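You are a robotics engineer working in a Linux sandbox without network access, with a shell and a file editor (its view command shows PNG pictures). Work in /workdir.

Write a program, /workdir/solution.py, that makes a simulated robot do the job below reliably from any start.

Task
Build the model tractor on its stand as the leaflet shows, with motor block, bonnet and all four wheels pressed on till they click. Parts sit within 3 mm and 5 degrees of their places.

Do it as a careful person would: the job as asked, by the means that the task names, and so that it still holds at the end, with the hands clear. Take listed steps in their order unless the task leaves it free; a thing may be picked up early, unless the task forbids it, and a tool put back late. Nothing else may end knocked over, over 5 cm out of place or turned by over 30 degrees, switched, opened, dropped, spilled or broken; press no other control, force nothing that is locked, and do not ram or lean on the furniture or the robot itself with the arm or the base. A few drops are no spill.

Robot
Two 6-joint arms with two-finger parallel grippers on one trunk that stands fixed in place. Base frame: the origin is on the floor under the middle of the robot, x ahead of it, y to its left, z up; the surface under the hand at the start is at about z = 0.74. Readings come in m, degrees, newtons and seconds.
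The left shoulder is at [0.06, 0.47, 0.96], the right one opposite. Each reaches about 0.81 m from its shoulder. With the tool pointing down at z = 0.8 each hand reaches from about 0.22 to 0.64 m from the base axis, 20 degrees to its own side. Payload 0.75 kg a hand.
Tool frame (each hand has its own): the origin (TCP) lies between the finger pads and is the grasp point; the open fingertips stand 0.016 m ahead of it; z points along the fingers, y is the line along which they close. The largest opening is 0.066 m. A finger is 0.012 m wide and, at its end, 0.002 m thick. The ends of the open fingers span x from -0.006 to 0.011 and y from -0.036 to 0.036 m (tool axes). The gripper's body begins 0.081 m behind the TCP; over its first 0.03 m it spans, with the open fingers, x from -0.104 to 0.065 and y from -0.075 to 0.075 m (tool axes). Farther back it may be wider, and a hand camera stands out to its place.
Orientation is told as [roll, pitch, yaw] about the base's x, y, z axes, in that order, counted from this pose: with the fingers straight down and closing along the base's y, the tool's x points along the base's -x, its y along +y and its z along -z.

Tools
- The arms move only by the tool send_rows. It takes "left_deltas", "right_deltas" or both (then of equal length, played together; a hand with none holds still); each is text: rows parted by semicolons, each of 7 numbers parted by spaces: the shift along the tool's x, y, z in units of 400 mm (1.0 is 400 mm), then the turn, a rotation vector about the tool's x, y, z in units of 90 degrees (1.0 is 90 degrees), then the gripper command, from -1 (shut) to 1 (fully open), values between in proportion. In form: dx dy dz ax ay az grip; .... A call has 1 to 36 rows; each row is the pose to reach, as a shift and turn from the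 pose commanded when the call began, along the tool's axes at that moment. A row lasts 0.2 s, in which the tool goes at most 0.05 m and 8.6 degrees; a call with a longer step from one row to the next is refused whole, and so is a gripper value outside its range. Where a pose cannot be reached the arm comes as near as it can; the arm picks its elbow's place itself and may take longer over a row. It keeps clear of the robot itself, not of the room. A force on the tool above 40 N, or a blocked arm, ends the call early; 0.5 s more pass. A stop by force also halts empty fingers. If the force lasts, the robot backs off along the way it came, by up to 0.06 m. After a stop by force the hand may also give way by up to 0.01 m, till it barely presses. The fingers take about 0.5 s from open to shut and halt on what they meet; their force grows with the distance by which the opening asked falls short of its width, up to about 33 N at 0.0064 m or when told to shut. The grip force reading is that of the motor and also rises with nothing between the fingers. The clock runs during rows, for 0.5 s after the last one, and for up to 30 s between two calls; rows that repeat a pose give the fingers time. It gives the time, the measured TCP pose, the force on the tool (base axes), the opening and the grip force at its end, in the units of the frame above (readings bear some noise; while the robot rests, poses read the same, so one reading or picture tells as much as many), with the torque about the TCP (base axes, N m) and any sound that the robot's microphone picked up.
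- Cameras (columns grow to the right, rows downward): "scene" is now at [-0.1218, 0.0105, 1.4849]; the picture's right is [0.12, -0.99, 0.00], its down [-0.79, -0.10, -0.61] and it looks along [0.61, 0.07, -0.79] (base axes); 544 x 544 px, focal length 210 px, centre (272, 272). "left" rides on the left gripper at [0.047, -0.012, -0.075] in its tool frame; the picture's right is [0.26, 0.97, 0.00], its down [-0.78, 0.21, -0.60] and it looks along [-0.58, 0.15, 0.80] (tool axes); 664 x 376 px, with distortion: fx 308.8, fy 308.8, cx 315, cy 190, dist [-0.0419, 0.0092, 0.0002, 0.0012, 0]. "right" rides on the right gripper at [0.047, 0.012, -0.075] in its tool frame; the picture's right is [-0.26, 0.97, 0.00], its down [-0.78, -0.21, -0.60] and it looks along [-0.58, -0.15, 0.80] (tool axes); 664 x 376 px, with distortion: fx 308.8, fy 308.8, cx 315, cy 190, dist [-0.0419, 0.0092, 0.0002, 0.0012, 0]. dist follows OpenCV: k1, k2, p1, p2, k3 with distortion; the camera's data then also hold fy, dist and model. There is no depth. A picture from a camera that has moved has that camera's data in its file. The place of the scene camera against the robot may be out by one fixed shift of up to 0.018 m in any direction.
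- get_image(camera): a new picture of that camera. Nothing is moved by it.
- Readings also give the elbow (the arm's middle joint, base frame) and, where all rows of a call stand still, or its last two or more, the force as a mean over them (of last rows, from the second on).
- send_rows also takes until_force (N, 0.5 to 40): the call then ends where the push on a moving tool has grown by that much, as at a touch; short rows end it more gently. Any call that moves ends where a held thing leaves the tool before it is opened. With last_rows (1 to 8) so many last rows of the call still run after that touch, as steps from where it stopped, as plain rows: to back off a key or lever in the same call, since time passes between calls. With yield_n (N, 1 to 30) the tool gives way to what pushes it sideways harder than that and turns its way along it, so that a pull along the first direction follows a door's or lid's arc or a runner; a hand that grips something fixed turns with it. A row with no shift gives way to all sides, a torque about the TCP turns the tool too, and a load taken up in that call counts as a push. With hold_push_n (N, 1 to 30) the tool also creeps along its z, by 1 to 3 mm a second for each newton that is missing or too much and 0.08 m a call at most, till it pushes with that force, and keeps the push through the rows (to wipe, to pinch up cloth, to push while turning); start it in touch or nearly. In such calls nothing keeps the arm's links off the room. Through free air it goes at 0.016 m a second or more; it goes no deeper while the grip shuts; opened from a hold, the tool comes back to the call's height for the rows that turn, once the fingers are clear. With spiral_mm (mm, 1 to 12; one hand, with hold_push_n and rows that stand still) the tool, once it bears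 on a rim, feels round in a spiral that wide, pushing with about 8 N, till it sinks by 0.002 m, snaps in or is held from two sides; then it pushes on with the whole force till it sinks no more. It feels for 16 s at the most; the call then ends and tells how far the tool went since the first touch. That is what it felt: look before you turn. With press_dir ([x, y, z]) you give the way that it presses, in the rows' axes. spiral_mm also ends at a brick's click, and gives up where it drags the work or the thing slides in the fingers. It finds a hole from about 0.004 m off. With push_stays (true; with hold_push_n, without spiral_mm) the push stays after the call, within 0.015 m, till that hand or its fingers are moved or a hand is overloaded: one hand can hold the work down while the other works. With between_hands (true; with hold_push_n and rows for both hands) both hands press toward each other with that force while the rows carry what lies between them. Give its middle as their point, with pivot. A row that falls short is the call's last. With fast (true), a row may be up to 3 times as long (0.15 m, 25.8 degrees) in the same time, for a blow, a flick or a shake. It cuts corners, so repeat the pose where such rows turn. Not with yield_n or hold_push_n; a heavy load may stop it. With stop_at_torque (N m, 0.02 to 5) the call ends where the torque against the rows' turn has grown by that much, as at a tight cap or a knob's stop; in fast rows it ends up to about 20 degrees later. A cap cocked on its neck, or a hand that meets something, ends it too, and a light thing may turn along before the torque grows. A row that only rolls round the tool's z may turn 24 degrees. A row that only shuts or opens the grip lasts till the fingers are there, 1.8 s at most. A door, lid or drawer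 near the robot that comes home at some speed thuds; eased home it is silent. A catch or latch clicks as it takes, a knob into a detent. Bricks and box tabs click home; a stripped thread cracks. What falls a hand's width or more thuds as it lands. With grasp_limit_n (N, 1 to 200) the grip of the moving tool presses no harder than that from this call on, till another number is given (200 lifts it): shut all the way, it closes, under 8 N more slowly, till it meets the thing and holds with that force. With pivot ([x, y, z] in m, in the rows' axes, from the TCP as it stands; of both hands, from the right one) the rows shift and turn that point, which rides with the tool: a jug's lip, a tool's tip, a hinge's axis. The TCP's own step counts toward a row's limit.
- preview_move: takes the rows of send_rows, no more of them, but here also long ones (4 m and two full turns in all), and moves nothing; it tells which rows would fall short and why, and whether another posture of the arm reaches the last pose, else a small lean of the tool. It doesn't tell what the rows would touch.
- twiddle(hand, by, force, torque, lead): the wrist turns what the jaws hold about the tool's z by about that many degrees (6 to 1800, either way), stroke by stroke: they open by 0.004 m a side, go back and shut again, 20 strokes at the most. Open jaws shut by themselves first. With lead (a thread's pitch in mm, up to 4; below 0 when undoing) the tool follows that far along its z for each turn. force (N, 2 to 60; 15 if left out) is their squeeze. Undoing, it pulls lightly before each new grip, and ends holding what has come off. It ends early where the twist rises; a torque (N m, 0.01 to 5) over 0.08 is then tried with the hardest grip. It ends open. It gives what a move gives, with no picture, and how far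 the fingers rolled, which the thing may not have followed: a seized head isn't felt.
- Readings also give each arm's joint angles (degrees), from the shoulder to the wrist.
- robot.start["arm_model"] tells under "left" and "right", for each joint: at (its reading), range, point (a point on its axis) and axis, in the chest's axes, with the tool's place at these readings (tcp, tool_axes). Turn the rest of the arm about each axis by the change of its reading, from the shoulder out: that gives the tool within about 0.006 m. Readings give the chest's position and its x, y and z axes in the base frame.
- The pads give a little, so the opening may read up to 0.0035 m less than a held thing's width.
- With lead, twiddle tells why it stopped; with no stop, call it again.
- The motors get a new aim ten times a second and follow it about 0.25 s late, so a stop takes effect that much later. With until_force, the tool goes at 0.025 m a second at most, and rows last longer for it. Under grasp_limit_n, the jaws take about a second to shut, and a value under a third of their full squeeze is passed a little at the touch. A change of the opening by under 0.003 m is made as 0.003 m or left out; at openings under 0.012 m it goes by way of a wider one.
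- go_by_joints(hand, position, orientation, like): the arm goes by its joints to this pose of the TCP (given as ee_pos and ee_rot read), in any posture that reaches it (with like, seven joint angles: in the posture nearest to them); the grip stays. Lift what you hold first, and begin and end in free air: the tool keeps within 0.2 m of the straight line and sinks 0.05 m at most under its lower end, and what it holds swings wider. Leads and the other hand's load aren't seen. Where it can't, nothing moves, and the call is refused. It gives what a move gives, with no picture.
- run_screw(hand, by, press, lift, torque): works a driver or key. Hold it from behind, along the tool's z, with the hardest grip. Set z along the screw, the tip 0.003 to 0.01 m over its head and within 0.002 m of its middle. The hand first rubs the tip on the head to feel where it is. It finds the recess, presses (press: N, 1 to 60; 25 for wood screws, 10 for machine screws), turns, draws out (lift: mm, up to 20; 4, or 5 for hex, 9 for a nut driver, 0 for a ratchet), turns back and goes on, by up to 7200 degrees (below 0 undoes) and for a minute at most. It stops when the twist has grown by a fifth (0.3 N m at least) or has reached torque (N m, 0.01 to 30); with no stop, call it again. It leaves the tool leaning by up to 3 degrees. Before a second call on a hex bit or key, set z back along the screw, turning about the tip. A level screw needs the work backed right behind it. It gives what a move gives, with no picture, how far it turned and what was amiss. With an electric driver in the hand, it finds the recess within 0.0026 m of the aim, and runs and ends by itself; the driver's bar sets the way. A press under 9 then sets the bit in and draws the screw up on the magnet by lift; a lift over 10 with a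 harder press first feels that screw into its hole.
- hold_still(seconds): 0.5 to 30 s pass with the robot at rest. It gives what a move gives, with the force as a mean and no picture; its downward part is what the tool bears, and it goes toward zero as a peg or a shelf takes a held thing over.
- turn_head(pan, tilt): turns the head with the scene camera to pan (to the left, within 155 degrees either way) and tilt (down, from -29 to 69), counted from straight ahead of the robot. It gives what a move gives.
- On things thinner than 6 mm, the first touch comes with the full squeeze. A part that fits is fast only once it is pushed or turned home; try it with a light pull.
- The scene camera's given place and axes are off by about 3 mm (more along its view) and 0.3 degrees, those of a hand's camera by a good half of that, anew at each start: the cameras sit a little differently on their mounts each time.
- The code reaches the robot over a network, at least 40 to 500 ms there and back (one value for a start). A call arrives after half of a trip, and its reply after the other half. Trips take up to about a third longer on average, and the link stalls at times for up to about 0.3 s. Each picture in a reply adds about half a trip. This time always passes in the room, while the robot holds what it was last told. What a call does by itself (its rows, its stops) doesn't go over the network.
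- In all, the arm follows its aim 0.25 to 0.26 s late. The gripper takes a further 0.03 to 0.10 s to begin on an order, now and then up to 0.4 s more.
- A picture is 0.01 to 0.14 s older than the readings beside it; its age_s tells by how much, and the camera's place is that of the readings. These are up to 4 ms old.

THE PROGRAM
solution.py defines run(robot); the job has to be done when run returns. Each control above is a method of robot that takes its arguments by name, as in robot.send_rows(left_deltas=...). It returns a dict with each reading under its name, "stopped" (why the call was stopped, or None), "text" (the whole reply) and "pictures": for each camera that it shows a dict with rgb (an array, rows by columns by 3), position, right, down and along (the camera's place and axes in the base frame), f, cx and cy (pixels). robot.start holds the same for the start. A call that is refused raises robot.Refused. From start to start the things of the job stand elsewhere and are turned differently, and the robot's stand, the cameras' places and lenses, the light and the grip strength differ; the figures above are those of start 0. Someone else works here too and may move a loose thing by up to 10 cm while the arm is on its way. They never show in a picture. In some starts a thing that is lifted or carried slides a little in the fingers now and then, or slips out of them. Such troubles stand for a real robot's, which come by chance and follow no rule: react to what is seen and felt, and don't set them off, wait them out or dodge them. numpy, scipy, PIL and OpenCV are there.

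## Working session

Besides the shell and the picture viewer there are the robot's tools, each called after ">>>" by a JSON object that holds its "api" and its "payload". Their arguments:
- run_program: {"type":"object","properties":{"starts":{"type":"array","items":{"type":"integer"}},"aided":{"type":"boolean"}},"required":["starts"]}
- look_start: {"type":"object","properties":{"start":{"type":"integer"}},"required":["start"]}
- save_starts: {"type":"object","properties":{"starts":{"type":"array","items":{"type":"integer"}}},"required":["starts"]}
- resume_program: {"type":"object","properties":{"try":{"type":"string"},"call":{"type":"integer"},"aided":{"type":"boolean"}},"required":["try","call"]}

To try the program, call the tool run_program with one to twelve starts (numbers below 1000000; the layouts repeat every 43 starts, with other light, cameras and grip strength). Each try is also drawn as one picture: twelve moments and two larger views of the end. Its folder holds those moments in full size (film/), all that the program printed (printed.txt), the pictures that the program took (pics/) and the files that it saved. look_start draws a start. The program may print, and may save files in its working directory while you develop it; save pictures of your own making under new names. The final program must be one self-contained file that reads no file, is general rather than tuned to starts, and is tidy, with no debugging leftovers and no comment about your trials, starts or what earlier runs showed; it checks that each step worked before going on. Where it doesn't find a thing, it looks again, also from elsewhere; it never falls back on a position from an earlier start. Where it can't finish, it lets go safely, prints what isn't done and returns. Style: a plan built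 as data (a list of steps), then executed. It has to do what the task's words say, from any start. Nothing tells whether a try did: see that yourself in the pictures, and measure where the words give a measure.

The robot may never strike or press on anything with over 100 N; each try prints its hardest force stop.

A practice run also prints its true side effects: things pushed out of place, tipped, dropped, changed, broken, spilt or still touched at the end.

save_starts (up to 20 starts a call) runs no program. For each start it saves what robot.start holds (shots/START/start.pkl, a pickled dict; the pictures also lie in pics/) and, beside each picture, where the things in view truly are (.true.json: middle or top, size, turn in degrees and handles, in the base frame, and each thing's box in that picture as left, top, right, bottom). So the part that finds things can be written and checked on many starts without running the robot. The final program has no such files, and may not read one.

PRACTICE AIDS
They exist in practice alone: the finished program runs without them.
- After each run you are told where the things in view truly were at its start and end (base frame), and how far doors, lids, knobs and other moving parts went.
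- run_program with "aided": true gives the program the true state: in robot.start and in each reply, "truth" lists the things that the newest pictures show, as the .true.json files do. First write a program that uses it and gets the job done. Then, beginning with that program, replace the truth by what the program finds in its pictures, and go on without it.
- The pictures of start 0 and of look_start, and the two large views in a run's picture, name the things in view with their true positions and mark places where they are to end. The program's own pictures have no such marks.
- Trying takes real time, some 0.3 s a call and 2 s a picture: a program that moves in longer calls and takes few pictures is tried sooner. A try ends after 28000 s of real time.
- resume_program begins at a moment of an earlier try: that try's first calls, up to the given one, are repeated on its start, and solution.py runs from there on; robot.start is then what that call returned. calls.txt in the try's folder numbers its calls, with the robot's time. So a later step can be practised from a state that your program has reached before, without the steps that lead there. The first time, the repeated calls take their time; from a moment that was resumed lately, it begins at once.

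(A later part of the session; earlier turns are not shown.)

```bash
cd /workdir && cat src/i_skills* src/j_handle*
```

```text
# ---------------------------------------------------------------- looking and moving

WIDE_SEARCH = (14, 10, 8, 5, 3, 2, 2)


class Trouble(Exception):
    """A step cannot be done as things stand."""


class Bench:
    """The robot at the table: what it knows of the things, and how it looks at them and moves among them."""

    def __init__(self, robot, kinds):
        self.rig = Rig(robot)
        self.belief, self.arms = self.rig.belief, self.rig.arms
        self.chassis = Thing(self.belief, CHASSIS)
        self.parts = [Thing(self.belief, kind) for kind in kinds]
        self.ground, self.floor, self.far = Ground(), np.full(CELLS.shape[:2], TABLE + 100), 640.0
        self.cradles = {kind: [] for kind in kinds}

    @property
    def things(self):
        """All that is known to stand somewhere; fitted parts count as part of the chassis."""
        return [thing for thing in (self.chassis, *self.parts) if thing.found and thing.place is None]

    def load(self, arm):
        return next((thing for thing in self.things if thing.parent is arm), None)

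    def space(self, without, hand=None, far=0.0):
        clouds = [apply(thing.pose, thing.model.shell) for thing in self.things if thing is not without]
        if hand:
            clouds.append(apply(hand.pose, hand_cloud(round(hand.gap, -1))))
        return Space(clouds, self.floor, max(far, self.far))

    def check_load(self, arm):
        """Notices when the hand has lost its load, which is then taken to lie below it."""
        load = self.load(arm)
        if load and arm.gap < load.held_gap - 7:
            below = load.kind.standing(pose(load.pose[:3, :3]), *load.middle[:2], BOARD)
            load.restart(None, below, spread(20, 20), below)
            load.doubts = []
            raise Trouble(f'the {load.kind.name} slipped out of the fingers')

    def drive(self, arm, orders, pace):
        """Commands joint angles. True if the motion was stopped."""
        stopped = self.rig.command(arm, orders, pace)
        self.check_load(arm)
        return stopped

    def move(self, arm, path, pace):
        return self.drive(arm, arm.orders_for([arm.angles(tool) for tool in path]), pace)

    def creep(self, arm, goal):
        """A short leg through free air. The next one counts from where the hand has truly come to rest."""
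        if not self.move(arm, [goal], 6.0) and apart(arm.pose, goal)[0] < 6:
            arm.anchor()

    def lean_on(self, arm, force, point, steps=()):
        """Pushes with this force at a point in the tool, and meanwhile takes these steps across it."""
        order = arm.orders_for([arm.joints])[-1] + arm.sag(force, point)
        laps = [order + arm.sway(step, point, unit(force)) + arm.sag(0.2 * step, point) for step in steps]
        self.drive(arm, [order, *laps, order], 5.0)

    def feel_round(self, arm, way, point):
        """Lets the robot feel round for a hole. It is told to press aslant, so that the soft arm pushes along the way."""
        press = unit(arm.point_motion(point)[0] @ arm.sag(way, point))
        self.rig.play({arm: [arm.aim] * 10}, hold_push_n=4, spiral_mm=4, press_dir=(press @ arm.aim[:3, :3]).tolist())
        arm.lose_aim()
        self.check_load(arm)
        self.rig.resync(arm)

    def route(self, arm, goal):
        load = self.load(arm)
        bodies = [(hand_model(round(max(arm.gap, arm.opening))), np.eye(4))] + ([(load.model, load.local)] if load else [])
        return self.space(load, self.rig.other(arm), max(arm.pose[0, 3], goal[0, 3]) + 40).route(arm, goal, bodies)

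    def travel(self, arm, goal):
        self.rig.resync(arm)
        path, shortfall = self.route(arm, goal)
        if path is None:
            raise Trouble('there is no free way for the hand')
        arm.trim = np.zeros(6)
        pace = 10.0 if shortfall > 3 else 28.0 if self.load(arm) else 42.0
        if self.drive(arm, arm.orders_for(path), pace) or apart(arm.pose, goal)[0] > 22:
            arm.lose_aim()
            raise Trouble('the hand was held up on its way')
        arm.anchor()

    def back_off(self, arm):
        """Draws a hand that is close to something back along its fingers."""
        behind = arm.pose @ shift(z=-30)
        if self.space(self.load(arm)).room(hand_model(round(arm.gap)), arm.pose) < 10 and arm.reaches(behind):
            self.move(arm, [behind], 6.0)

    def park(self, arm):
        home = shift(300, arm.side * 360, 1020) @ pointing(-arm.side * 20)
        if apart(arm.pose, home)[0] > 40:
            self.travel(arm, home)

    def viewpoint(self, arm, point, distance, azimuth=0.0, lean=0.0, roll=0.0):
        """A free tool pose, as near as may be to the one asked for, that shows the point between the fingertips."""
        eye = arm.camera.local[:3, 3]
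        sight = unit(np.array([0, 0, 15.0]) - eye)
        space = self.space(self.load(arm), self.rig.other(arm), point[0] + 20)
        options = itertools.product(range(-36, 49, 12), (1, 0.75, 0.5, 0), (0, 30, 70, 120))
        for more_lean, share, farther in sorted(options, key=lambda o: abs(o[0]) + (1 - o[1]) * 35 + o[2] * 0.4):
            turned = pointing(bearing(arm, point) + azimuth * share, lean + more_lean, roll * share)
            tool = shift(*point) @ turned @ shift(*-(eye + sight * (distance + farther)))
            if arm.spare(tool) > 4 and space.room(hand_model(WIDEST), tool) > 12:
                return tool
        raise Trouble('there is no place to look from')

    def look(self, arm, point, distance, **direction):
        viewpoint = self.viewpoint(arm, np.array(point, float), distance, **direction)
        if arm.opening < WIDEST:
            self.rig.grip(arm, WIDEST)
        self.travel(arm, viewpoint)
        return self.rig.picture(arm)

    def measure(self, arm, picture, thing, jumps=(), spans=(8, 5, 3, 2, 2), least=0.25, others=(), start=None):
        """Fits the thing to the picture and, if enough of its edges are found, takes that in.
        jumps: other poses that it may have gone to unnoticed; one is believed if it fits clearly better."""
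        expected, covariance, _ = self.belief.relation(arm.camera, thing)
        view = inverse(arm.camera.pose)
        others = [(other.model, view @ other.pose) for other in others]
        fit = fit_edges(picture, thing.model, expected, covariance, spans, start, others)
        if len(jumps):
            loose = thing.own(spread(4, 8), thing.level)
            rivals = [fit_edges(picture, thing.model, view @ jump, covariance + loose, spans, None, others) for jump in jumps]
            rival = max(rivals, key=lambda rival: rival.support * min(rival.edges, 0.8 * fit.edges + 10))
            if rival.support > max(1.12 * fit.support + 0.02, least):
                thing.loosen(spread(4, 8), thing.level)
                fit = fit_edges(picture, thing.model, expected, covariance + loose, (3, 2), rival.in_camera, others)
        if fit.support < least:
            return False
        self.belief.absorb(arm.camera, thing, fit)
        picture.pose = arm.camera.pose
        return True

    def check_fingers(self, arm, picture):
        """Learns from the fingers' outline how the camera sits on the hand."""
        picture.blocked[:] = np.inf
        expected, covariance, _ = self.belief.relation(arm.camera, arm)
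        fit = fit_edges(picture, finger_model(round(arm.gap, 1)), expected, covariance, (14, 10, 6, 3, 2))
        fit.information = fit.information * 0.3
        self.belief.absorb(arm.camera, arm, fit)
        self.rig.develop(arm, picture)

    def level_chassis(self, where, mm, degrees):
        """Starts afresh from the knowledge that the stand is flat on the table, near this pose."""
        where = shift(*where[:2, 3], TABLE) @ turn(Z, heading(where))
        self.chassis.restart(None, where, spread((mm, mm, 0.4), (0.05, 0.05, degrees)), where)

    def seek_chassis(self, arm, picture):
        """Finds the chassis on its blue plate in a picture, however it is turned."""
        chassis, grid = self.chassis, picture.grid(4)
        blue = likeness(picture.tones(cv2.blur(picture.rgb, (5, 5))[grid[..., 1], grid[..., 0]]), COLOUR_NAMES.index('blue'))
        points = picture.ground(grid[(blue > 0.3) & picture.shows(grid)].tolist() + [[0, 0]])
        points = points[(points[:, 0] > 220) & (points[:, 0] < 680) & (abs(points[:, 1]) < 200)]
        if len(points) < 60:
            return False
        centre = chassis.pose[:3, 3] if chassis.found else np.median(points, axis=0)
        yaws = heading(chassis.pose) + np.arange(-32, 33, 8) if chassis.found else range(0, 360, 8)
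        view = inverse(picture.pose)
        window = Window(picture, apply(view, centre + Z * 44), 190, 4.0)
        guesses = sorted((window.match(chassis.model, view @ shift(*centre) @ turn(Z, yaw)) for yaw in yaws),
                         key=lambda guess: -guess[0])
        fits = [fit_edges(picture, chassis.model, guess, spread(12, 5), (14, 12, *WIDE_SEARCH[1:])) for _, guess in guesses[:5]]
        best = max(fits, key=lambda fit: fit.support)
        if not chassis.found:
            self.level_chassis(picture.pose @ best.in_camera, 40, 10)
        least = 0.22 if chassis.found else 0.3
        seen = best.edges > 200 and self.measure(arm, picture, chassis, (), (4, 3, 2, 2), least, start=best.in_camera)
        chassis.found |= seen
        return seen

    def calibrate(self, arm):
        """Finds the chassis and, by seeing it from several sides, the arm's own errors."""
        self.park(self.rig.other(arm))
        for point in ((450, 0), (380, 0), (520, 0), (450, 60), (450, -60)):
            picture = self.look(arm, self.chassis.middle if self.chassis.found else (*point, 770), 290, azimuth=arm.side * 20)
            self.check_fingers(arm, picture)
            if self.seek_chassis(arm, picture):
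                break
        else:
            raise Trouble('the chassis is not to be seen')
        for azimuth, lean, roll in ((0, 0, 0), (0, 10, 50), (0, 10, -50), (arm.side * 40, 25, 0), (0, 20, -arm.side * 100)):
            picture = self.look(arm, self.chassis.middle, 200, azimuth=azimuth, lean=lean, roll=roll)
            if not self.measure(arm, picture, self.chassis, spans=WIDE_SEARCH, least=0.35):
                self.seek_chassis(arm, picture)

    def refind_chassis(self, arms, park=True):
        """Measures the chassis anew after it may have been shifted."""
        self.level_chassis(self.chassis.pose, 40, 10)
        for arm in arms:
            if park:
                self.park(self.rig.other(arm))
            views = ({}, {'lean': 15, 'roll': 50}, {'lean': 15, 'roll': -50})
            if not any(self.seek_chassis(arm, self.look(arm, self.chassis.middle, 220, **view)) for view in views):
                raise Trouble('the chassis is not to be seen')

    def overview(self):
        """Pictures of both sides of the table."""
        pictures = []
        for arm in self.arms[::-1]:
            self.park(self.rig.other(arm))
            for x, y in ((370, 90), (470, 170), (610, 160), (600, 340), (460, 370), (310, 400), (300, 230)):
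                pictures.append(self.look(arm, (x, arm.side * y, BOARD), 270).without([self.chassis]))
        return pictures

    def map_ground(self, pictures):
        """Maps the table as it would be without the parts that are known to lie on it. Wheels stand in cradles, which stay."""
        loose = [thing for thing in self.things if thing is not self.chassis and not thing.on_edge]
        self.ground = ground = Ground()
        for picture in pictures:
            ground.add(picture.without(loose))
        for part in loose:
            ground.clear((np.linalg.norm(CELLS - part.middle[:2], axis=2) < part.model.reach) & (ground.seen == 0))
        self.floor, self.far = ground.heights(), ground.front + 385

    def survey(self, pictures):
        """Notes where these pictures show the parts that are still to be fitted."""
        pictures = [picture.without([]) for picture in pictures]
        loose = sorted((part for part in self.parts if part.place is None), key=lambda part: EASIEST_FIRST.index(part.kind))
        for part in loose:
            part.found = False
        for part in loose:
            for sighting in self.sightings(part, pictures)[:1]:
                self.assume(part, sighting)
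                for picture in pictures:
                    picture.block(part.model, part.pose)

    def sightings(self, part, pictures, near=None):
        """Where these pictures may show a part, the likeliest first. Places where it was sought in vain count less."""
        def worth(sighting):
            return sighting.clarity * 0.5 ** part.misses_near(sighting.pose)

        sightings = []
        for point in candidates(pictures, part.kind, self.ground.front, 12):
            search = Search(pictures, part.kind, point)
            if search.pictures and (near is None or np.linalg.norm((point - near)[:2]) < 170):
                sightings = sorted(sightings + [search.refined(search.guesses(2))], key=worth, reverse=True)
                if sightings[0].support > 0.36 * part.kind.contrast and worth(sightings[0]) > 650:
                    break
        return [sighting for sighting in sightings if sighting.support > 0.17 * part.kind.contrast]

    def assume(self, part, sighting):
        part.found, part.doubts = True, []
        part.restart(None, sighting.pose, spread(4, 6), sighting.pose)

    def nearer_arm(self, point):
        return min(self.arms, key=lambda arm: np.linalg.norm(arm.shoulder - point))

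    def close_search(self, arm, part, views):
        others = [thing for thing in self.things if thing is not part]
        pictures = [self.look(arm, part.middle, 135 + part.model.reach, **view).without(others) for view in views]
        search = Search(pictures, part.kind, part.middle)
        return search if len(search.pictures) == len(views) else None, pictures[-1]

    @staticmethod
    def socket_views(arm, part, poses):
        """The two directions from which the sockets of a part on its side would show, whichever way round it lies."""
        for where in poses:
            if abs(where[2, 2]) < 0.5:
                sights = wrap(heading(swing(X, where[:3, 2])) - bearing(arm, part.middle) + np.array([0, 180])).clip(-165, 165)
                return [{'azimuth': azimuth, 'lean': 15 * np.cos(np.radians(azimuth - sight)), 'roll': azimuth - sight}
                        for azimuth, sight in zip(sights.clip(-70, 70), sights)]
        return []

    def inspect(self, part):
        """Makes sure from close pictures how a part lies. False if it is not where it was last seen."""
        arm = self.nearer_arm(part.middle)
        self.park(self.rig.other(arm))
        side = arm.side * (-1) ** part.failures
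        views = self.socket_views(arm, part, [part.pose] * (part.kind in WHEELS))
        search, picture = self.close_search(arm, part, views or [{'azimuth': 40 * side, 'lean': 18}, {'azimuth': -25 * side, 'lean': 3}])
        ways = search.right_way_round(search.refined([Sighting(0, part.pose), *search.guesses(5)])) if search else []
        if not ways or ways[0].clarity * 0.7 ** part.misses_near(ways[0].pose) < 380 * 0.8 ** part.failures:
            part.misses.append(part.middle)
            return False
        ways = [way for way in ways if way.score * part.credit(way.pose) > 0.7 * ways[0].score * part.credit(ways[0].pose)]
        if len(ways) > 1:
            views = self.socket_views(arm, part, [way.pose for way in ways])
            search, picture = self.close_search(arm, part, views or [{'lean': 5, 'roll': side * 125} for side in SIDES])
            if search:
                again = [search.polished(way.pose) for way in ways]
                ways = [replace(new, score=old.score + new.score) for old, new in zip(ways, again)]
        best = max(ways, key=lambda way: way.score * part.credit(way.pose)).pose
        part.doubts = [inverse(best) @ part.pose @ doubt for doubt in part.doubts]
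        part.restart(arm.camera, inverse(arm.camera.pose) @ best, spread(1.2, 1.5), best @ shift(*part.model.middle))
        part.hand_to(None)
        self.measure(arm, picture, part, spans=(3, 2, 2), least=0.2 * part.kind.contrast)
        self.settle(part)
        return True

    def settle(self, thing):
        """Takes in that a thing's lowest point touches the table or a board."""
        foot = min(thing.model.extremes, key=lambda point: apply(thing.pose, point)[2])
        at, up = apply(thing.pose, foot), thing.pose[2, :3]
        levels = {min(BOARD, self.floor[cell_of(at + step * 9)]) for step in (X, -X, Y, -Y)}
        miss = min((level - at[2] for level in levels), key=abs)
        if abs(miss) < 6:
            self.belief.constrain(None, thing, [np.r_[up, np.cross(foot, up)]], [miss], [0.8])

    def confirm(self, part, sightings):
        """Looks closely at the likeliest sightings till one proves to be the part."""
        for sighting in sightings[:3]:
            self.assume(part, sighting)
            if self.inspect(part):
                return True
        part.found = False
        return False

    def locate(self, part):
        """Finds a part where it was last, else round about, else anywhere on the table."""
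        if part.found:
            point, arm = np.r_[part.middle[:2], BOARD], self.nearer_arm(part.middle)
            if self.inspect(part):
                return
            part.found = False
            pictures = [self.look(arm, point + step, 270).without(self.things) for step in circle(70, 4)]
            if self.confirm(part, self.sightings(part, pictures, point)):
                return
        pictures = self.overview()
        self.survey(pictures)
        others = [thing for thing in self.things if thing is not part]
        if not any(self.confirm(part, self.sightings(part, [picture.without(things) for picture in pictures]))
                   for things in (others, [])):
            raise Trouble(f'the {part.kind.name} is not to be seen')


# ---------------------------------------------------------------- handling the parts

SHOVE = 28.0


class Handler(Bench):
    """Picks parts up, sets them down, and turns them over on the table where it must."""

    def pick(self, part, hold):
        arm, name = hold.arm, part.kind.name
        grasp, squared = inverse(part.pose) @ hold.tool, inverse(part.pose) @ hold.where @ hold.grasp.tool
        self.park(self.rig.other(arm))
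        space = self.space(part, far=part.middle[0] + 30)
        arm.opening = max((min(WIDEST, hold.grasp.width + more) for more in (20, 14, 8)),
                          key=lambda gap: min(4, space.room(hand_model(gap), hold.tool)))
        self.travel(arm, hold.tool @ shift(z=-32))
        picture = self.rig.picture(arm)
        part.loosen(spread((1, 1, 0.2), (0.3, 0.3, 1)), part.level)
        nudges = [moved(part.pose, step) for step in (0 * X, *circle(5, 6))]
        if not self.measure(arm, picture, part, nudges, least=0.2 * part.kind.contrast,
                            others=[self.chassis] * (part is not self.chassis)):
            raise Trouble(f'the {name} is no longer where it was')
        goal, part.taken_by = part.pose @ grasp, hold.grasp
        for back in (23, 15):
            self.creep(arm, goal @ shift(z=-back))
        self.move(arm, [goal], 5.0)
        if (inverse(goal) @ arm.pose)[2, 3] < -1.5:
            arm.anchor()
            self.move(arm, [goal], 5.0)
        if (inverse(goal) @ arm.pose)[2, 3] < -5:
            self.move(arm, [goal @ shift(z=-36)], 10.0)
            raise Trouble(f'the fingers did not get round the {name}')
        self.rig.grip(arm, 0)
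        if not -6 < arm.gap - hold.grasp.width < 4:
            self.let_go(arm, part)
            raise Trouble(f'the fingers did not close on the {name} as they should')
        self.take_over(arm, part, squared)

    def take_over(self, arm, part, grasp):
        """The fingers have centred the part and squared it with their pads."""
        part.source, part.held_gap = part.pose, arm.gap
        if part.on_edge and part.middle[2] < BOARD + part.model.extremes.max() + 3 and not self.cradle_under(part):
            self.cradles[part.kind].append(part.pose)
        part.hand_to(arm)
        part.loosen(spread((0.6, 4, 0.6), (8, 2, 5)), arm.pose @ shift(*FINGERTIP))
        contact = grasp @ shift(*FINGERTIP)
        misses = -untwist(shift(*-FINGERTIP) @ part.local @ contact)
        self.belief.constrain(arm, part, adjoint(inverse(contact))[[1, 3, 5]], misses[[1, 3, 5]], (0.5, 0.04, 0.025))

    def cradle_under(self, part):
        return any(np.linalg.norm(apply(cradle, part.model.middle) - part.middle) < 15 for cradle in self.cradles[part.kind])

    def watch_load(self, arm, picture):
        """Sees how the part sits in the fingers now, even if it has slid."""
        part, pads = self.load(arm), arm.pose @ shift(*FINGERTIP - 5 * Z)
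        part.loosen(spread((0.4, 0.1, 0.4), (0.3, 1.5, 0.3)), pads)
        steps = [shift(), shift(4), shift(-4), shift(z=5), *(turn(Y, degrees) for degrees in (14, -14, 28, -28))]
        slides = [pads @ step @ inverse(pads) @ part.pose for step in steps]
        return self.measure(arm, picture, part, slides, least=0.18, others=[self.chassis])

    def let_go(self, arm, part):
        """Opens as far as there is room, and draws the fingers back."""
        if part.parent is arm:
            part.hand_to(None)
        space, tool = self.space(part, far=part.middle[0] + 30), arm.pose
        self.rig.grip(arm, max((min(WIDEST, round(arm.gap) + more) for more in (16, 11, 7, 5)),
                               key=lambda gap: min(1.5, space.room(hand_model(gap), tool))))
        self.move(arm, [tool @ shift(z=-32)], 8.0)

    def put(self, part, where):
        """Sets a held part down at this pose."""
        arm = part.parent
        self.park(self.rig.other(arm))
        self.travel(arm, moved(where @ inverse(part.local), Z * 25))
        self.watch_load(arm, self.rig.picture(arm))
        goal = where @ inverse(part.local)
        for height in (15, 7):
            self.creep(arm, moved(goal, Z * height))
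        self.move(arm, [moved(goal, -Z * 2.5)], 3.0)
        if part.on_edge and arm.pose[2, 3] > goal[2, 3] + 1.5:
            self.feel_round(arm, -Z, apply(inverse(arm.pose), part.middle - Z * part.model.extremes.max()))
            self.move(arm, [arm.pose], 4.0)
        self.let_go(arm, part)
        part.loosen(spread(1.5, 3), part.level)

    def stops_for(self, part, needed):
        """Poses in which the part would rest safely: in an empty cradle, or on plain ground well away from everything.
        needed: points round which the room is needed for other work."""
        clear = np.ones(CELLS.shape[:2], np.uint8)
        clear[cell_of(self.space(part).points)] = 0
        for point in needed:
            clear[np.linalg.norm(CELLS - point[:2], axis=2) < 130] = 0
        level, clear = self.ground.level_room(), cv2.distanceTransform(clear, cv2.DIST_L2, 5) * CELL
        for cradle in self.cradles[part.kind]:
            if clear[cell_of(apply(cradle, part.model.middle))] > 15:
                yield from ((cradle @ way_round, 25) for way_round in (np.eye(4), shift(z=2 * part.model.middle[2]) @ turn(X, 180)))
        worth = np.minimum(level - 0.8 * part.model.reach, 15) + np.minimum(clear - part.model.reach, 45)
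        worth[(level < 0.8 * part.model.reach + 4) | (clear < part.model.reach + 12) | (abs(CELLS[..., 1]) > 400)
              | (abs(CELLS[..., 0] - self.ground.front - 200) > 145)] = 0
        for _ in range(12):
            cell = np.unravel_index(worth.argmax(), worth.shape)
            if worth[cell] <= 0:
                break
            for lying, tipping in part.kind.rests:
                for turned in part.kind.unlike([turn(Z, yaw) @ lying for yaw in range(0, 360, 20)] if tipping > 8.5 else [], 7):
                    yield part.kind.standing(turned, *CELLS[cell], self.floor[cell]), 250 / tipping + (60 - worth[cell]) / 3
            worth[np.linalg.norm(CELLS - CELLS[cell], axis=2) < 80] = 0

    def planner(self, part, goal, needed=()):
        space = self.space(part, far=part.middle[0] + 30)
        return Planner(self.arms, part.kind, goal, lambda: self.stops_for(part, needed), space, part.shunned)

    def set_aside(self, part, planner):
        """Puts a held part where it can best be taken again."""
        stop = planner.stop(part.parent, part.grasp)
        self.put(part, stop.where if stop.arm else part.source)

    def shoves(self, part):
        """Strokes that would shove a part into better reach or away from its neighbours: cost, first point and step."""
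        space, arm = self.space(part), self.nearer_arm(part.middle)
        foot = np.r_[part.middle[:2], apply(part.pose, part.model.extremes)[:, 2].min()]
        for way, aside, height in itertools.product(circle(1, 12), (0, 0.6, -0.6), (6, 12)):
            line = foot + Z * height + np.cross(Z, way) * aside * part.model.reach + np.outer(np.arange(-60, 10, 2), way)
            after = part.middle + SHOVE * way
            cost = (2 * abs(np.linalg.norm(after - arm.shoulder) - 500) + 5 * max(0, self.ground.front + 50 - after[0])
                    - 3 * space.room(part.model, moved(part.pose, SHOVE * way + Z * 10)) + height + 10 * abs(aside))
            for touch in line[part.model.distance(apply(inverse(part.pose), line)) < 2][:1]:
                yield from ((cost + back / 4, touch - back * way, (SHOVE + 7) * way) for back in (9, 16, 23))

    def nudge(self, part):
        """Shoves a part that cannot be taken as it lies a little way with the shut fingertips. False if there is no room."""
        arm, far = self.nearer_arm(part.middle), part.middle[0] + part.model.reach + 20
        before, after, ways = self.space(None, far=far), self.space(part, far=far), []
        for (cost, point, step), lean, roll in itertools.product(self.shoves(part), (0, 15, 30, 45), range(0, 360, 90)):
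            tool = shift(*point) @ pointing(bearing(arm, point), lean, roll) @ shift(*-FINGERTIP)
            ways.append((cost + strain(arm, np.array([tool, moved(tool, step)])).max(), tool, step))
        for cost, tool, step in sorted(ways, key=lambda way: way[0])[:600]:
            checks = (before, tool), (before, tool @ shift(z=-20)), (after, moved(tool, step / 2)), (after, moved(tool, step))
            if np.isfinite(cost) and all(space.room(hand_model(0), near) > 2 for space, near in checks):
                break
        else:
            return False
        self.park(self.rig.other(arm))
        self.rig.grip(arm, 0)
        self.travel(arm, tool @ shift(z=-30))
        for back in (18, 8, 0):
            self.creep(arm, tool @ shift(z=-back))
        self.move(arm, [moved(tool, step)], 4.0)
        self.move(arm, [moved(tool, 0.8 * step) @ shift(z=-35)], 8.0)
        part.misses.append(part.middle)
        part.restart(None, moved(part.pose, SHOVE * unit(step)), spread(10, 10), part.level)
        return True

    def take(self, part, planner, way=Z):
        """Picks a part up and lifts it this way."""
        hold = planner.pick(part.pose)
        try:
            if hold.arm is None:
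                raise Trouble(f'there is no way to take the {part.kind.name}')
            self.pick(part, hold)
        except Trouble:
            part.misses.append(part.middle)
            raise
        self.move(hold.arm, [moved(hold.arm.pose, 30 * way)], 8.0)
        self.watch_load(hold.arm, self.rig.picture(hold.arm))

    def fetch(self, part, place):
        """Gets the part into a hand so that it can be put on its place, and gives that hold."""
        for _ in range(7):
            on_pegs = part.parent is self.chassis
            if on_pegs:
                part.hand_to(None)
            else:
                self.locate(part)
            planner = self.planner(part, self.chassis.pose @ place)
            if part.failures and not on_pegs and planner.pick(part.pose).arm is None and self.nudge(part):
                continue
            self.take(part, planner, part.pose[:3, 2] if on_pegs else Z)
            hold = planner.to_goal(part.parent, part.grasp, LEEWAY)
            if hold.arm:
                return hold
            self.set_aside(part, planner)
        raise Trouble(f'the {part.kind.name} could not be brought into a usable grip')

    def make_room(self, point, needed):
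        """Moves the loose part that is most in the way of a point to where it is clear of the needed ones."""
        def leeway(part):
            points = apply(part.pose, part.model.extremes)
            return (np.linalg.norm((points - point)[:, :2], axis=1) - points[:, 2]).min()

        part = min((thing for thing in self.things if thing is not self.chassis), key=leeway)
        self.locate(part)
        planner = self.planner(part, moved(self.chassis.pose, Z * 140), needed)
        self.take(part, planner)
        self.set_aside(part, planner)
```

```bash
cd /workdir && cat src/g_space* src/h_ways* src/l_plan*; ls tries 2>/dev/null | tail -15; cat dev/lg.sh
```

```text
# ---------------------------------------------------------------- free space

DOWN = pose(np.diag([-1.0, 1, -1]))
CELL = 3.0
CELLS = np.dstack(np.meshgrid(np.arange(160, 760, CELL), np.arange(-540, 540, CELL), indexing='ij'))


def cell_of(points):
    index = np.clip(np.rint((points[..., :2] - CELLS[0, 0]) / CELL), 0, np.array(CELLS.shape[:2]) - 1).astype(int)
    return index[..., 0], index[..., 1]


def pointing(azimuth, lean=0.0, roll=0.0):
    """The tool's turn: down, leaning toward the azimuth, then rolled about its own z."""
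    return turn(Z, azimuth) @ turn(Y, -lean) @ DOWN @ turn(Z, roll)


def bearing(arm, point):
    return np.degrees(np.arctan2(*(point - arm.shoulder)[1::-1]))


class Space:
    """What a hand and its load must keep clear of: a cloud of points, a height for each cell and a far limit."""

    def __init__(self, clouds, floor, far):
        self.points, self.floor, self.far = np.vstack([np.zeros((0, 3))] + clouds), floor, far

    def room(self, model, where):
        """How far the model is from touching anything, up to 15 mm."""
        corners = apply(where, model.corners)
        low, high = corners.min(0) - 15, corners.max(0) + 15
        near = self.points[((self.points > low) & (self.points < high)).all(1)]
        beyond = np.maximum(self.far - corners[:, 0] + 0.58 * (corners[:, 2] - TABLE), corners[:, 2] - 1080)
        return min(model.distance(apply(inverse(where), near)).min(initial=15), beyond.min(),
                   (corners[:, 2] - self.floor[cell_of(corners)]).min())

    def route(self, arm, goal, bodies):
        """Joint angles that lead to the goal, and by how much that way falls short of being roomy. If need be the
        hand backs out, rises over the things and comes in along its fingers. bodies: (model, pose in the tool)."""
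        def room(tool):
            return min(self.room(model, tool @ offset) for model, offset in bodies)

        def raised(tool, height):
            inward = unit((arm.shoulder - tool[:3, 3]) * [1, 1, 0])
            options = (moved(tool, Z * max(0, height - tool[2, 3]) + inward * mm) for mm in (0, 20, 45, 80))
            return next(filter(arm.reaches, options), tool)

        @lru_cache(maxsize=None)
        def shortfall(a, b):
            worst = 0.0
            for joints in np.linspace(a, b, 2 + int(abs(np.subtract(b, a)).max() / 0.045))[1:]:
                tool = arm.tool(joints)
                wanted = min(12, *(end - 1 + 0.1 * apart(tool, at)[0] for end, at in zip(rooms, ends)))
                free = room(tool)
                if free < min(wanted - 2, 3):
                    return np.inf
                worst = max(worst, wanted - free)
            return worst

        ends = start, _ = arm.pose, goal
        rooms, ways = [room(end) for end in ends], []
        exits = [[end, *filter(arm.reaches, (end @ shift(z=-35), end @ shift(z=-90)))] for end in ends]
        for out, back in itertools.product(*exits):
            low, high = sorted((out[2, 3], back[2, 3]))
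            for height in (low, max(high, low + 40), 910, 960, 1010, 1060):
                tools = [start, out, raised(out, height), raised(back, height), back, goal]
                tools = [start] + [b for a, b in zip(tools, tools[1:]) if not np.allclose(a, b)]
                length = sum(apart(a, b)[0] + 30 for a, b in zip(tools, tools[1:]))
                ways.append((length, [tuple(arm.angles(tool)) for tool in tools]))
        best = None, np.inf
        for _, corners in sorted(ways):
            worst = 0.0
            for leg in zip(corners, corners[1:]):
                worst = worst if worst >= best[1] else max(worst, shortfall(*leg))
            if worst < best[1]:
                best = list(np.array(corners[1:] or corners)), worst
            if worst < 1:
                break
        return best


# ---------------------------------------------------------------- choosing how to take a part to its place

REGRASP, LEEWAY = 45.0, 1.8
SKEWS = [(shift(*FINGERTIP) @ turn(X, degrees) @ shift(*-FINGERTIP), 5 * abs(degrees)) for degrees in (0, 12, -12)]


def strain(arm, tools, upright=0.006):
    """What is to be said against each of these tool poses; infinite where the arm cannot work there."""
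    lean = np.degrees(np.arccos(np.clip(-tools[..., 2, 2], -1, 1)))
    spare = np.min([arm.spare(near) for near in (tools, tools @ shift(z=-30), shift(z=30) @ tools)], axis=0)
    return np.where((spare > 0) & (lean < 76), upright * lean ** 2 + np.interp(spare, (0, 8, 20), (30, 6, 0)), np.inf)


@dataclass
class Hold:
    """An arm's tool pose on a part that stands at some pose."""
    cost: float
    arm: Arm = None
    where: np.ndarray = None
    tool: np.ndarray = None
    grasp: Grasp = None


NO_HOLD = Hold(np.inf)


class Planner:
    """Finds the cheapest chain of grasps, with stops on the table between them if need be. It works on a graph whose
    nodes are the goal, each arm with each grasp, and the stops. The links between grasps and stops are at first costed
    with only the table in the way, and are checked against the things around when a chain is to use them."""

    def __init__(self, arms, kind, goal, stops, space, shunned):
        """goal: the pose at which the part is to end. stops: gives (pose, cost) for places to set it down."""
        self.arms, self.kind, self.goal, self.space, self.find_stops = arms, kind, goal, space, stops
        self.rooms, self.checked, self.stops = {}, set(), None
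        self.holders = list(itertools.product(arms, kind.grasps))
        self.costs = np.array([grasp.cost + sum(max(0, 30 - 0.6 * apart(grasp.tool, bad.tool)[1]) for bad in shunned)
                               for _, grasp in self.holders])
        self.finish = np.array([self.to_goal(arm, grasp).cost for arm, grasp in self.holders])
        self.onward = self.finish

    def hold(self, arm, where, grasp, fitting=False, leeway=0.0, skew=np.eye(4)):
        """The best way to have this grasp on the part at this pose. What was planned with a margin is later
        allowed some leeway. Fingers that come askew turn the part square as they close, if they reach deep enough."""
        wheres = where @ self.kind.likenesses
        tools = wheres @ grasp.tool @ skew
        costs = strain(arm, tools, 0.03 if fitting else 0.006)
        hand = hand_model(min(WIDEST, grasp.width + (4 if fitting else 8)))
        for index in np.argsort(costs)[:min(6, (costs < 150).sum())]:
            tool, room = tools[index], 15.0
            for near in (tool, tool @ shift(z=-22), moved(tool, where[:3, 2] * 14 if fitting else Z * 14)):
                room = room if room < 0.5 - leeway else min(room, self.room(hand, near))
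            if room >= 0.5 - leeway:
                return Hold(costs[index] + 5 * max(0, 4 - room), arm, wheres[index], tool, grasp)
        return NO_HOLD

    def room(self, hand, tool):
        key = hand, tool.tobytes()
        if key not in self.rooms:
            self.rooms[key] = self.space.room(hand, tool)
        return self.rooms[key]

    def to_goal(self, arm, grasp, leeway=0.0):
        return self.hold(arm, self.goal, grasp, True, leeway) if grasp.builds else NO_HOLD

    def rough(self, where, leeway=0.0, skew=np.eye(4)):
        """For each arm with each grasp, the cost at this pose with only the table in the way."""
        usable = self.kind.clearances(tuple(where[2, :3].round(3))) > 1.5 - leeway
        likeness, grasp = np.nonzero(usable)
        tools = (where @ self.kind.likenesses)[likeness] @ self.kind.tools[grasp] @ skew
        costs = np.full((len(self.arms), *usable.shape), np.inf)
        costs[:, usable] = [strain(arm, tools) for arm in self.arms]
        return costs.min(1).ravel()

    def link_stops(self):
        """Builds the graph; its links lead away from the goal, which is the last node."""
        if self.stops is not None:
            return
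        stops = list(self.find_stops())
        self.stops = np.reshape([where for where, _ in stops], (-1, 4, 4))
        puts = np.reshape([self.rough(where) for where in self.stops], (-1, len(self.holders))) + 1
        picks = puts + self.costs + REGRASP + np.array([cost for _, cost in stops])[:, None]
        links = np.zeros((len(self.holders) + len(stops) + 1,) * 2, np.float32)
        held, resting = slice(len(self.holders)), slice(len(self.holders), -1)
        links[-1, held], links[held, resting], links[resting, held] = self.finish + 1, picks.T, puts
        self.links = csr_matrix(np.where(np.isfinite(links), links, 0))
        self.reckon()

    def reckon(self):
        self.onward, self.next = dijkstra(self.links, indices=self.links.shape[0] - 1, return_predecessors=True)

    def proven(self, node):
        """Checks the cheapest chain from this node. False if it has turned out dearer than reckoned."""
        dearer = False
        while self.stops is not None and self.next[node] < len(self.next) - 1 and len(self.checked) < 2500:
            holder, stop = sorted((node, self.next[node]))
            if (holder, stop) not in self.checked:
                self.checked.add((holder, stop))
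                arm, grasp = self.holders[holder]
                more = self.hold(arm, self.stops[stop - len(self.holders)], grasp).cost + 1 - self.links[stop, holder]
                if more > 3:
                    self.links[stop, holder] += more
                    self.links[holder, stop] += more
                    dearer = True
            node = self.next[node]
        if dearer:
            self.reckon()
        return not dearer

    def cheapest(self, bounds, nodes, find_hold):
        """The best of some first moves, each with a lower bound of its cost and the node to which it leads."""
        holds = {}
        while np.isfinite(totals := bounds + self.onward[nodes]).any():
            index = totals.argmin()
            if index not in holds:
                holds[index], bounds[index] = find_hold(index)
            elif self.proven(nodes[index]):
                return replace(holds[index], cost=totals[index])
        return NO_HOLD

    def first_pick(self, where):
        def find_hold(index):
            (skew, cost), (arm, grasp) = SKEWS[index // len(self.holders)], self.holders[nodes[index]]
            hold = self.hold(arm, where, grasp, leeway=LEEWAY, skew=skew)
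            return hold, hold.cost + cost + self.costs[nodes[index]]

        shallow = np.array([0 if grasp.deep else np.inf for _, grasp in self.holders])
        bounds = np.concatenate([self.rough(where, LEEWAY, skew) + self.costs + (cost and cost + shallow) for skew, cost in SKEWS])
        nodes = np.arange(len(bounds)) % len(self.holders)
        return self.cheapest(bounds, nodes, find_hold)

    def pick(self, where):
        """How best to take the part from this pose."""
        direct = self.first_pick(where)
        if direct.cost < 1.4 * REGRASP:
            return direct
        self.link_stops()
        return self.first_pick(where)

    def stop(self, arm, grasp):
        """Where best to set down a part that is held by this grasp."""
        def find_hold(index):
            hold = self.hold(arm, self.stops[index], grasp, leeway=1.5 * LEEWAY)
            return hold, hold.cost

        self.link_stops()
        bounds = strain(arm, self.stops[:, None] @ self.kind.likenesses @ grasp.tool).min(1)
        return self.cheapest(bounds, len(self.holders) + np.arange(len(self.stops)), find_hold)


# ---------------------------------------------------------------- the plan

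ATTEMPTS = 7


@dataclass
class Step:
    name: str
    action: callable
    details: tuple = ()


def fit(kind, place, side=''):
    """The step that puts one part on its place, which is given in the tractor's axes."""
    return Step(f'fit the {side}{kind.name}', Builder.fit, (kind, place))


ON_DASH, ON_BONNET = shift(-20.0, 0, 80.2), shift(32.4, 0, 96.0)

PLAN = [
    Step('find the chassis and the parts', Builder.take_stock),
    Step('draw the stand within reach', Builder.draw_stand),
    fit(MOTOR, shift(23.0, 0, 66.0)),
    fit(GRILLE, shift(64.3, 0, 66.0)),
    fit(DASH, ON_DASH),
    fit(BONNET, ON_BONNET),
    fit(REAR_WHEEL, shift(-61.0, 38.0, 66.0) @ turn(X, -90), 'left '),
    fit(REAR_WHEEL, shift(-61.0, -38.0, 66.0) @ turn(X, 90), 'right '),
    Step('press the rear wheels home', Builder.press_wheels, (REAR_WHEEL,)),
    fit(FRONT_WHEEL, shift(58.3, 36.0, 48.0) @ turn(X, -90), 'left '),
    fit(FRONT_WHEEL, shift(58.3, -36.0, 48.0) @ turn(X, 90), 'right '),
    Step('press the front wheels home', Builder.press_wheels, (FRONT_WHEEL,)),
    fit(BALLAST, shift(87.7, 0, 56.0)),
    fit(SEAT, shift(-61.2, 0, 80.2)),
    fit(MUDGUARD, shift(-61.0, 24.5, 80.2), 'left '),
    fit(MUDGUARD, shift(-61.0, -24.5, 80.2) @ turn(Z, 180), 'right '),
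    fit(ROLL_BAR, shift(-86.3, 0, 80.2)),
    fit(STEERING_WHEEL, ON_DASH @ COLUMN),
    fit(AIR_CLEANER, ON_BONNET @ shift(-15.8, -4.8, 14)),
    fit(EXHAUST, ON_BONNET @ shift(18.7, 4.8, 14)),
    Step('check the whole tractor', Builder.check_built),
]


def run(robot):
    builder = Builder(robot, [step.details[0] for step in PLAN if step.action is Builder.fit])
    undone = list(itertools.dropwhile(builder.carry_out, PLAN))
    builder.withdraw()
    print('Not done: ' + ', '.join(step.name for step in undone) if undone else 'The tractor is built.')
#!/bin/bash
# lg.sh RUN a b [grep -v pattern]: log lines for calls a..b
awk -v a=$2 -v b=$3 '{n=substr($2,2)+0; if ($2 ~ /^#/ && n>=a && n<=b) print}' /workdir/runs/$1/dev.txt | grep -vE "${4:- saw |creep|grip|CHECKP}" | sed -E 's/^ *[0-9]+ //; s/  +/ /g; s/\[ /[/g; s/ \]/]/g; s/([0-9])\.([] ])/\1\2/g; s/ cpu[0-9.]+//' | cut -c1-${5:-210}
```

```bash
cd /workdir && ls runs | tail -14; ls runs/025_start1068; grep -n "press the\|together\|bearings\|blocked\|BEAR" runs/025_start1068/dev.txt | cut -c1-260 | head -70
```

```text
023_start341
024_start337
025_start1035
025_start1037
025_start1041
025_start1051
025_start1052
025_start1054
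025_start1058
025_start1060
025_start1068
025_start1070
025_start1073
025_start1074
calls.txt
ck_147.pkl
ck_174.pkl
ck_203.pkl
ck_235.pkl
ck_274.pkl
ck_314.pkl
ck_517.pkl
ck_551.pkl
ck_57.pkl
ck_587.pkl
ck_80.pkl
dev.txt
film
film.png
log.pkl
pics
printed.txt
solution.py
297: 772 #314 ===== 8 press the rear wheels home
298: 772 #314    bearings ('left', 2, 16, array([ 0. ,  0.8, -0.6])) ('right', 8, 16, array([ 0. , -0.6, -0.8]))
299: 772 #314    bearings ('left', 2, 16, array([ 0. ,  0.8, -0.6])) ('right', 8, 16, array([ 0. , -0.6, -0.8]))
310: 811 #329    together [-3.6  0.1 -1.3] F[-3.  9.  5.] [-4.6 -2.2  1.8] F[ 3. -6.  1.] clicks 2
311: 813 #330    together [-3.   0.3 -1.2] F[-4. 11.  2.] [-4.5 -2.4  1.7] F[ -2. -12.   2.] clicks 2
312: 815 #331    together [-3.7  0.5 -0.9] F[-7. 16.  3.] [-4.8 -2.7  1.8] F[  4. -12.   1.] clicks 2
313: 817 #332    together [-2.9  0.4 -1.1] F[-8. 18.  3.] [-4.5 -2.8  1.8] F[  6. -14.   1.] clicks 2
314: 819 #333    >> heard: snap | stopped in row 6 (right hand): the arm was blocked (hand on something outside); the commanded pose is now the measured one
315: 819 #333    together [-3.   1.1 -0.7] F[-2.  2.  0.] [-4.8 -1.7  1.3] F[-2. -2.  2.] clicks 3
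319: 836 #341 TROUBLE press the rear wheels home: not both wheels have clicked
322: 840 #343    bearings ('left', 2, 16, array([ 0. ,  0.8, -0.6])) ('right', 8, 16, array([ 0. , -0.6, -0.8]))
323: 840 #343    bearings ('left', 2, 16, array([ 0. ,  0.8, -0.6])) ('right', 8, 16, array([ 0. , -0.6, -0.8]))
334: 871 #358    together [-3.8 -0.1 -3.7] F[-8. 11.  4.] [-1.3 -2.6 -0.3] F[-0. -9.  2.] clicks 3
335: 873 #359    together [-4.9  0.3 -2.8] F[-7. 14.  5.] [-2.1 -2.6  0. ] F[  2. -11.   1.] clicks 3
336: 875 #360    together [-5.4  0.4 -3. ] F[-7. 18.  2.] [-2.5 -2.8  0. ] F[  9. -10.   1.] clicks 3
337: 877 #361    together [-5.2  0.5 -3. ] F[-7. 20.  4.] [-1.3 -2.7 -0.2] F[ -4. -21.   1.] clicks 3
338: 879 #362    >> stopped in row 6 (right hand): the arm was blocked (hand on something outside); the commanded pose is now the measured one
339: 879 #362    together [-5.3 -0.4 -3.4] F[-1.  2. -1.] [-2.7 -1.9 -0.5] F[-2. -2.  0.] clicks 3
343: 896 #370 TROUBLE press the rear wheels home: not both wheels have clicked
346: 899 #372    bearings ('left', 2, 16, array([ 0. ,  0.8, -0.6])) ('right', 8, 16, array([ 0. , -0.6, -0.8]))
347: 899 #372    bearings ('left', 2, 16, array([ 0. ,  0.8, -0.6])) ('right', 8, 16, array([ 0. , -0.6, -0.8]))
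358: 929 #387    together [-3.5 -0.  -0.6] F[-6.  9.  2.] [-1.  -2.2 -1.8] F[ 1. -7.  1.] clicks 3
359: 931 #388    together [-3.2  0.2 -0.2] F[-6. 12.  2.] [-1.2 -2.3 -1.9] F[ -1. -12.   2.] clicks 3
360: 933 #389    together [-4.1  0.3  0.2] F[-6. 17.  3.] [-2.  -2.7 -1.5] F[  6. -11.   2.] clicks 3
361: 935 #390    together [-3.6  0.4  0.1] F[-8. 19.  3.] [-1.7 -2.9 -1.6] F[  4. -16.   2.] clicks 3
362: 937 #391    >> stopped in row 6 (right hand): the arm was blocked (hand on something outside); the commanded pose is now the measured one
363: 937 #391    together [-4.4 -0.1 -0.2] F[-2.  4.  1.] [-1.3 -1.6 -2.3] F[-1. -2.  1.] clicks 3
367: 954 #399 TROUBLE press the rear wheels home: not both wheels have clicked
370: 958 #401    bearings ('left', 2, 16, array([ 0. ,  0.8, -0.6])) ('right', 8, 16, array([ 0. , -0.6, -0.8]))
371: 958 #401    bearings ('left', 2, 16, array([ 0. ,  0.8, -0.6])) ('right', 8, 16, array([ 0. , -0.6, -0.8]))
382: 991 #416    together [-2.5 -0.2 -1. ] F[-4.  8.  1.] [-0.3 -2.   0.6] F[ -5. -12.   2.] clicks 3
383: 993 #417    together [-2.2 -0.1 -1.1] F[-8. 13.  3.] [-1.8 -2.7  0.4] F[ 5. -8.  1.] clicks 3
384: 995 #418    together [-2.   0.2 -0.1] F[-6. 15.  2.] [-1.5 -2.8  0.3] F[  4. -13.   1.] clicks 3
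385: 997 #419    together [-3.5  0.1 -0.2] F[-8. 18.  2.] [-1.3 -3.   0.2] F[ -1. -18.   2.] clicks 3
386: 999 #420    >> stopped in row 6 (right hand): the arm was blocked (hand on something outside); the commanded pose is now the measured one
387: 999 #420    together [-4.3 -0.3 -0.1] F[-1.  4.  0.] [-1.7 -1.8 -0.2] F[-2. -2.  1.] clicks 3
391:1016 #428 TROUBLE press the rear wheels home: not both wheels have clicked
394:1020 #430    bearings ('left', 2, 16, array([ 0. ,  0.8, -0.6])) ('right', 8, 16, array([ 0. , -0.6, -0.8]))
395:1020 #430    bearings ('left', 2, 16, array([ 0. ,  0.8, -0.6])) ('right', 8, 16, array([ 0. , -0.6, -0.8]))
406:1051 #445    together [-2.2 -0.  -2.8] F[-4. 10.  3.] [-1.7 -2.   0. ] F[-1. -9.  2.] clicks 3
407:1053 #446    together [-1.6  0.  -3.1] F[-8. 13.  5.] [-2.1 -2.2  0. ] F[ -7. -18.   2.] clicks 3
408:1055 #447    together [-1.1  0.  -3.5] F[-6. 15.  2.] [-2.8 -2.3  0.4] F[  1. -15.   1.] clicks 3
409:1057 #448    together [-2.4  0.4 -2.9] F[-6. 19.  2.] [-2.9 -2.7  1.4] F[ -6. -24.   1.] clicks 3
410:1059 #449    >> stopped in row 6 (right hand): the arm was blocked (hand on something outside); the commanded pose is now the measured one
411:1059 #449    together [-3.6 -0.1 -2.5] F[-1.  3. -0.] [-4.  -1.8  1. ] F[-2. -2.  0.] clicks 3
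415:1076 #457 TROUBLE press the rear wheels home: not both wheels have clicked
418:1080 #459    bearings ('left', 2, 16, array([ 0. ,  0.8, -0.6])) ('right', 8, 16, array([ 0. , -0.6, -0.8]))
419:1080 #459    bearings ('left', 2, 16, array([ 0. ,  0.8, -0.6])) ('right', 8, 16, array([ 0. , -0.6, -0.8]))
430:1114 #474    together [-4.8  0.1 -2.3] F[-5. 11.  4.] [-1.8 -2.   0.6] F[ -7. -14.   2.] clicks 3
431:1116 #475    together [-4.9  0.2 -2.4] F[-7. 15.  6.] [-2.6 -2.1  0.3] F[ -1. -12.   2.] clicks 3
432:1118 #476    together [-4.9  0.3 -2.4] F[-7. 17.  3.] [-3.3 -2.3  0.2] F[  5. -11.   1.] clicks 3
433:1120 #477    together [-4.4  0.4 -2.4] F[-8. 20.  2.] [-2.3 -2.6  0. ] F[  1. -16.   0.] clicks 3
434:1122 #478    >> stopped in row 6 (right hand): the arm was blocked (hand on something outside); the commanded pose is now the measured one
435:1122 #478    together [-5.  -0.1 -2.8] F[-1.  2.  0.] [-2.7 -1.5  0.3] F[-2. -4. -0.] clicks 3
439:1140 #486 TROUBLE press the rear wheels home: not both wheels have clicked
442:1144 #488    bearings ('left', 2, 16, array([ 0. ,  0.8, -0.6])) ('right', 8, 16, array([ 0. , -0.6, -0.8]))
443:1144 #488    bearings ('left', 2, 16, array([ 0. ,  0.8, -0.6])) ('right', 8, 16, array([ 0. , -0.6, -0.8]))
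454:1179 #503    together [-4.2  0.1 -0.7] F[-5. 10.  2.] [-1.8 -2.  -0. ] F[ -4. -10.   2.] clicks 3
455:1181 #504    together [-4.4  0.4 -0.7] F[-8. 16.  5.] [-2.4 -2.1 -0.3] F[ 4. -8.  2.] clicks 3
456:1183 #505    together [-6.6  0.5  0.3] F[-5. 14.  2.] [-1.8 -2.4 -0. ] F[ -6. -20.   2.] clicks 3
457:1185 #506    together [-6.   0.5  0.2] F[-7. 18.  1.] [-3.3 -2.5  0.4] F[  4. -17.   2.] clicks 3
458:1187 #507    >> stopped in row 6 (right hand): the arm was blocked (hand on something outside); the commanded pose is now the measured one
459:1187 #507    together [-7.  -0.1  0.1] F[-2.  2. -1.] [-3.7 -1.4  0.3] F[-2. -2.  0.] clicks 3
463:1204 #515 TROUBLE press the rear wheels home: not both wheels have clicked
466:1208 #517 FAILED press the rear wheels home
546:1424 #587 ===== 11 press the front wheels home
547:1424 #587    bearings ('left', 8, 16, array([ 0.2,  0.7, -0.6])) ('right', 24, 16, array([-0.1, -0.5, -0.9]))
548:1424 #587    bearings ('left', 8, 16, array([ 0.2,  0.7, -0.6])) ('right', 24, 16, array([-0.1, -0.5, -0.9]))
559:1456 #602    together [ 0.8 10.6  3.2] F[-4.  4.  4.] [-1.3  0.1 -0.5] F[ 1. -9.  1.] clicks 3
560:1458 #603    together [ 2.5 12.8  4.2] F[-2.  2.  2.] [ 0.5 -1.7  0.2] F[  2. -12.   2.] clicks 3
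```

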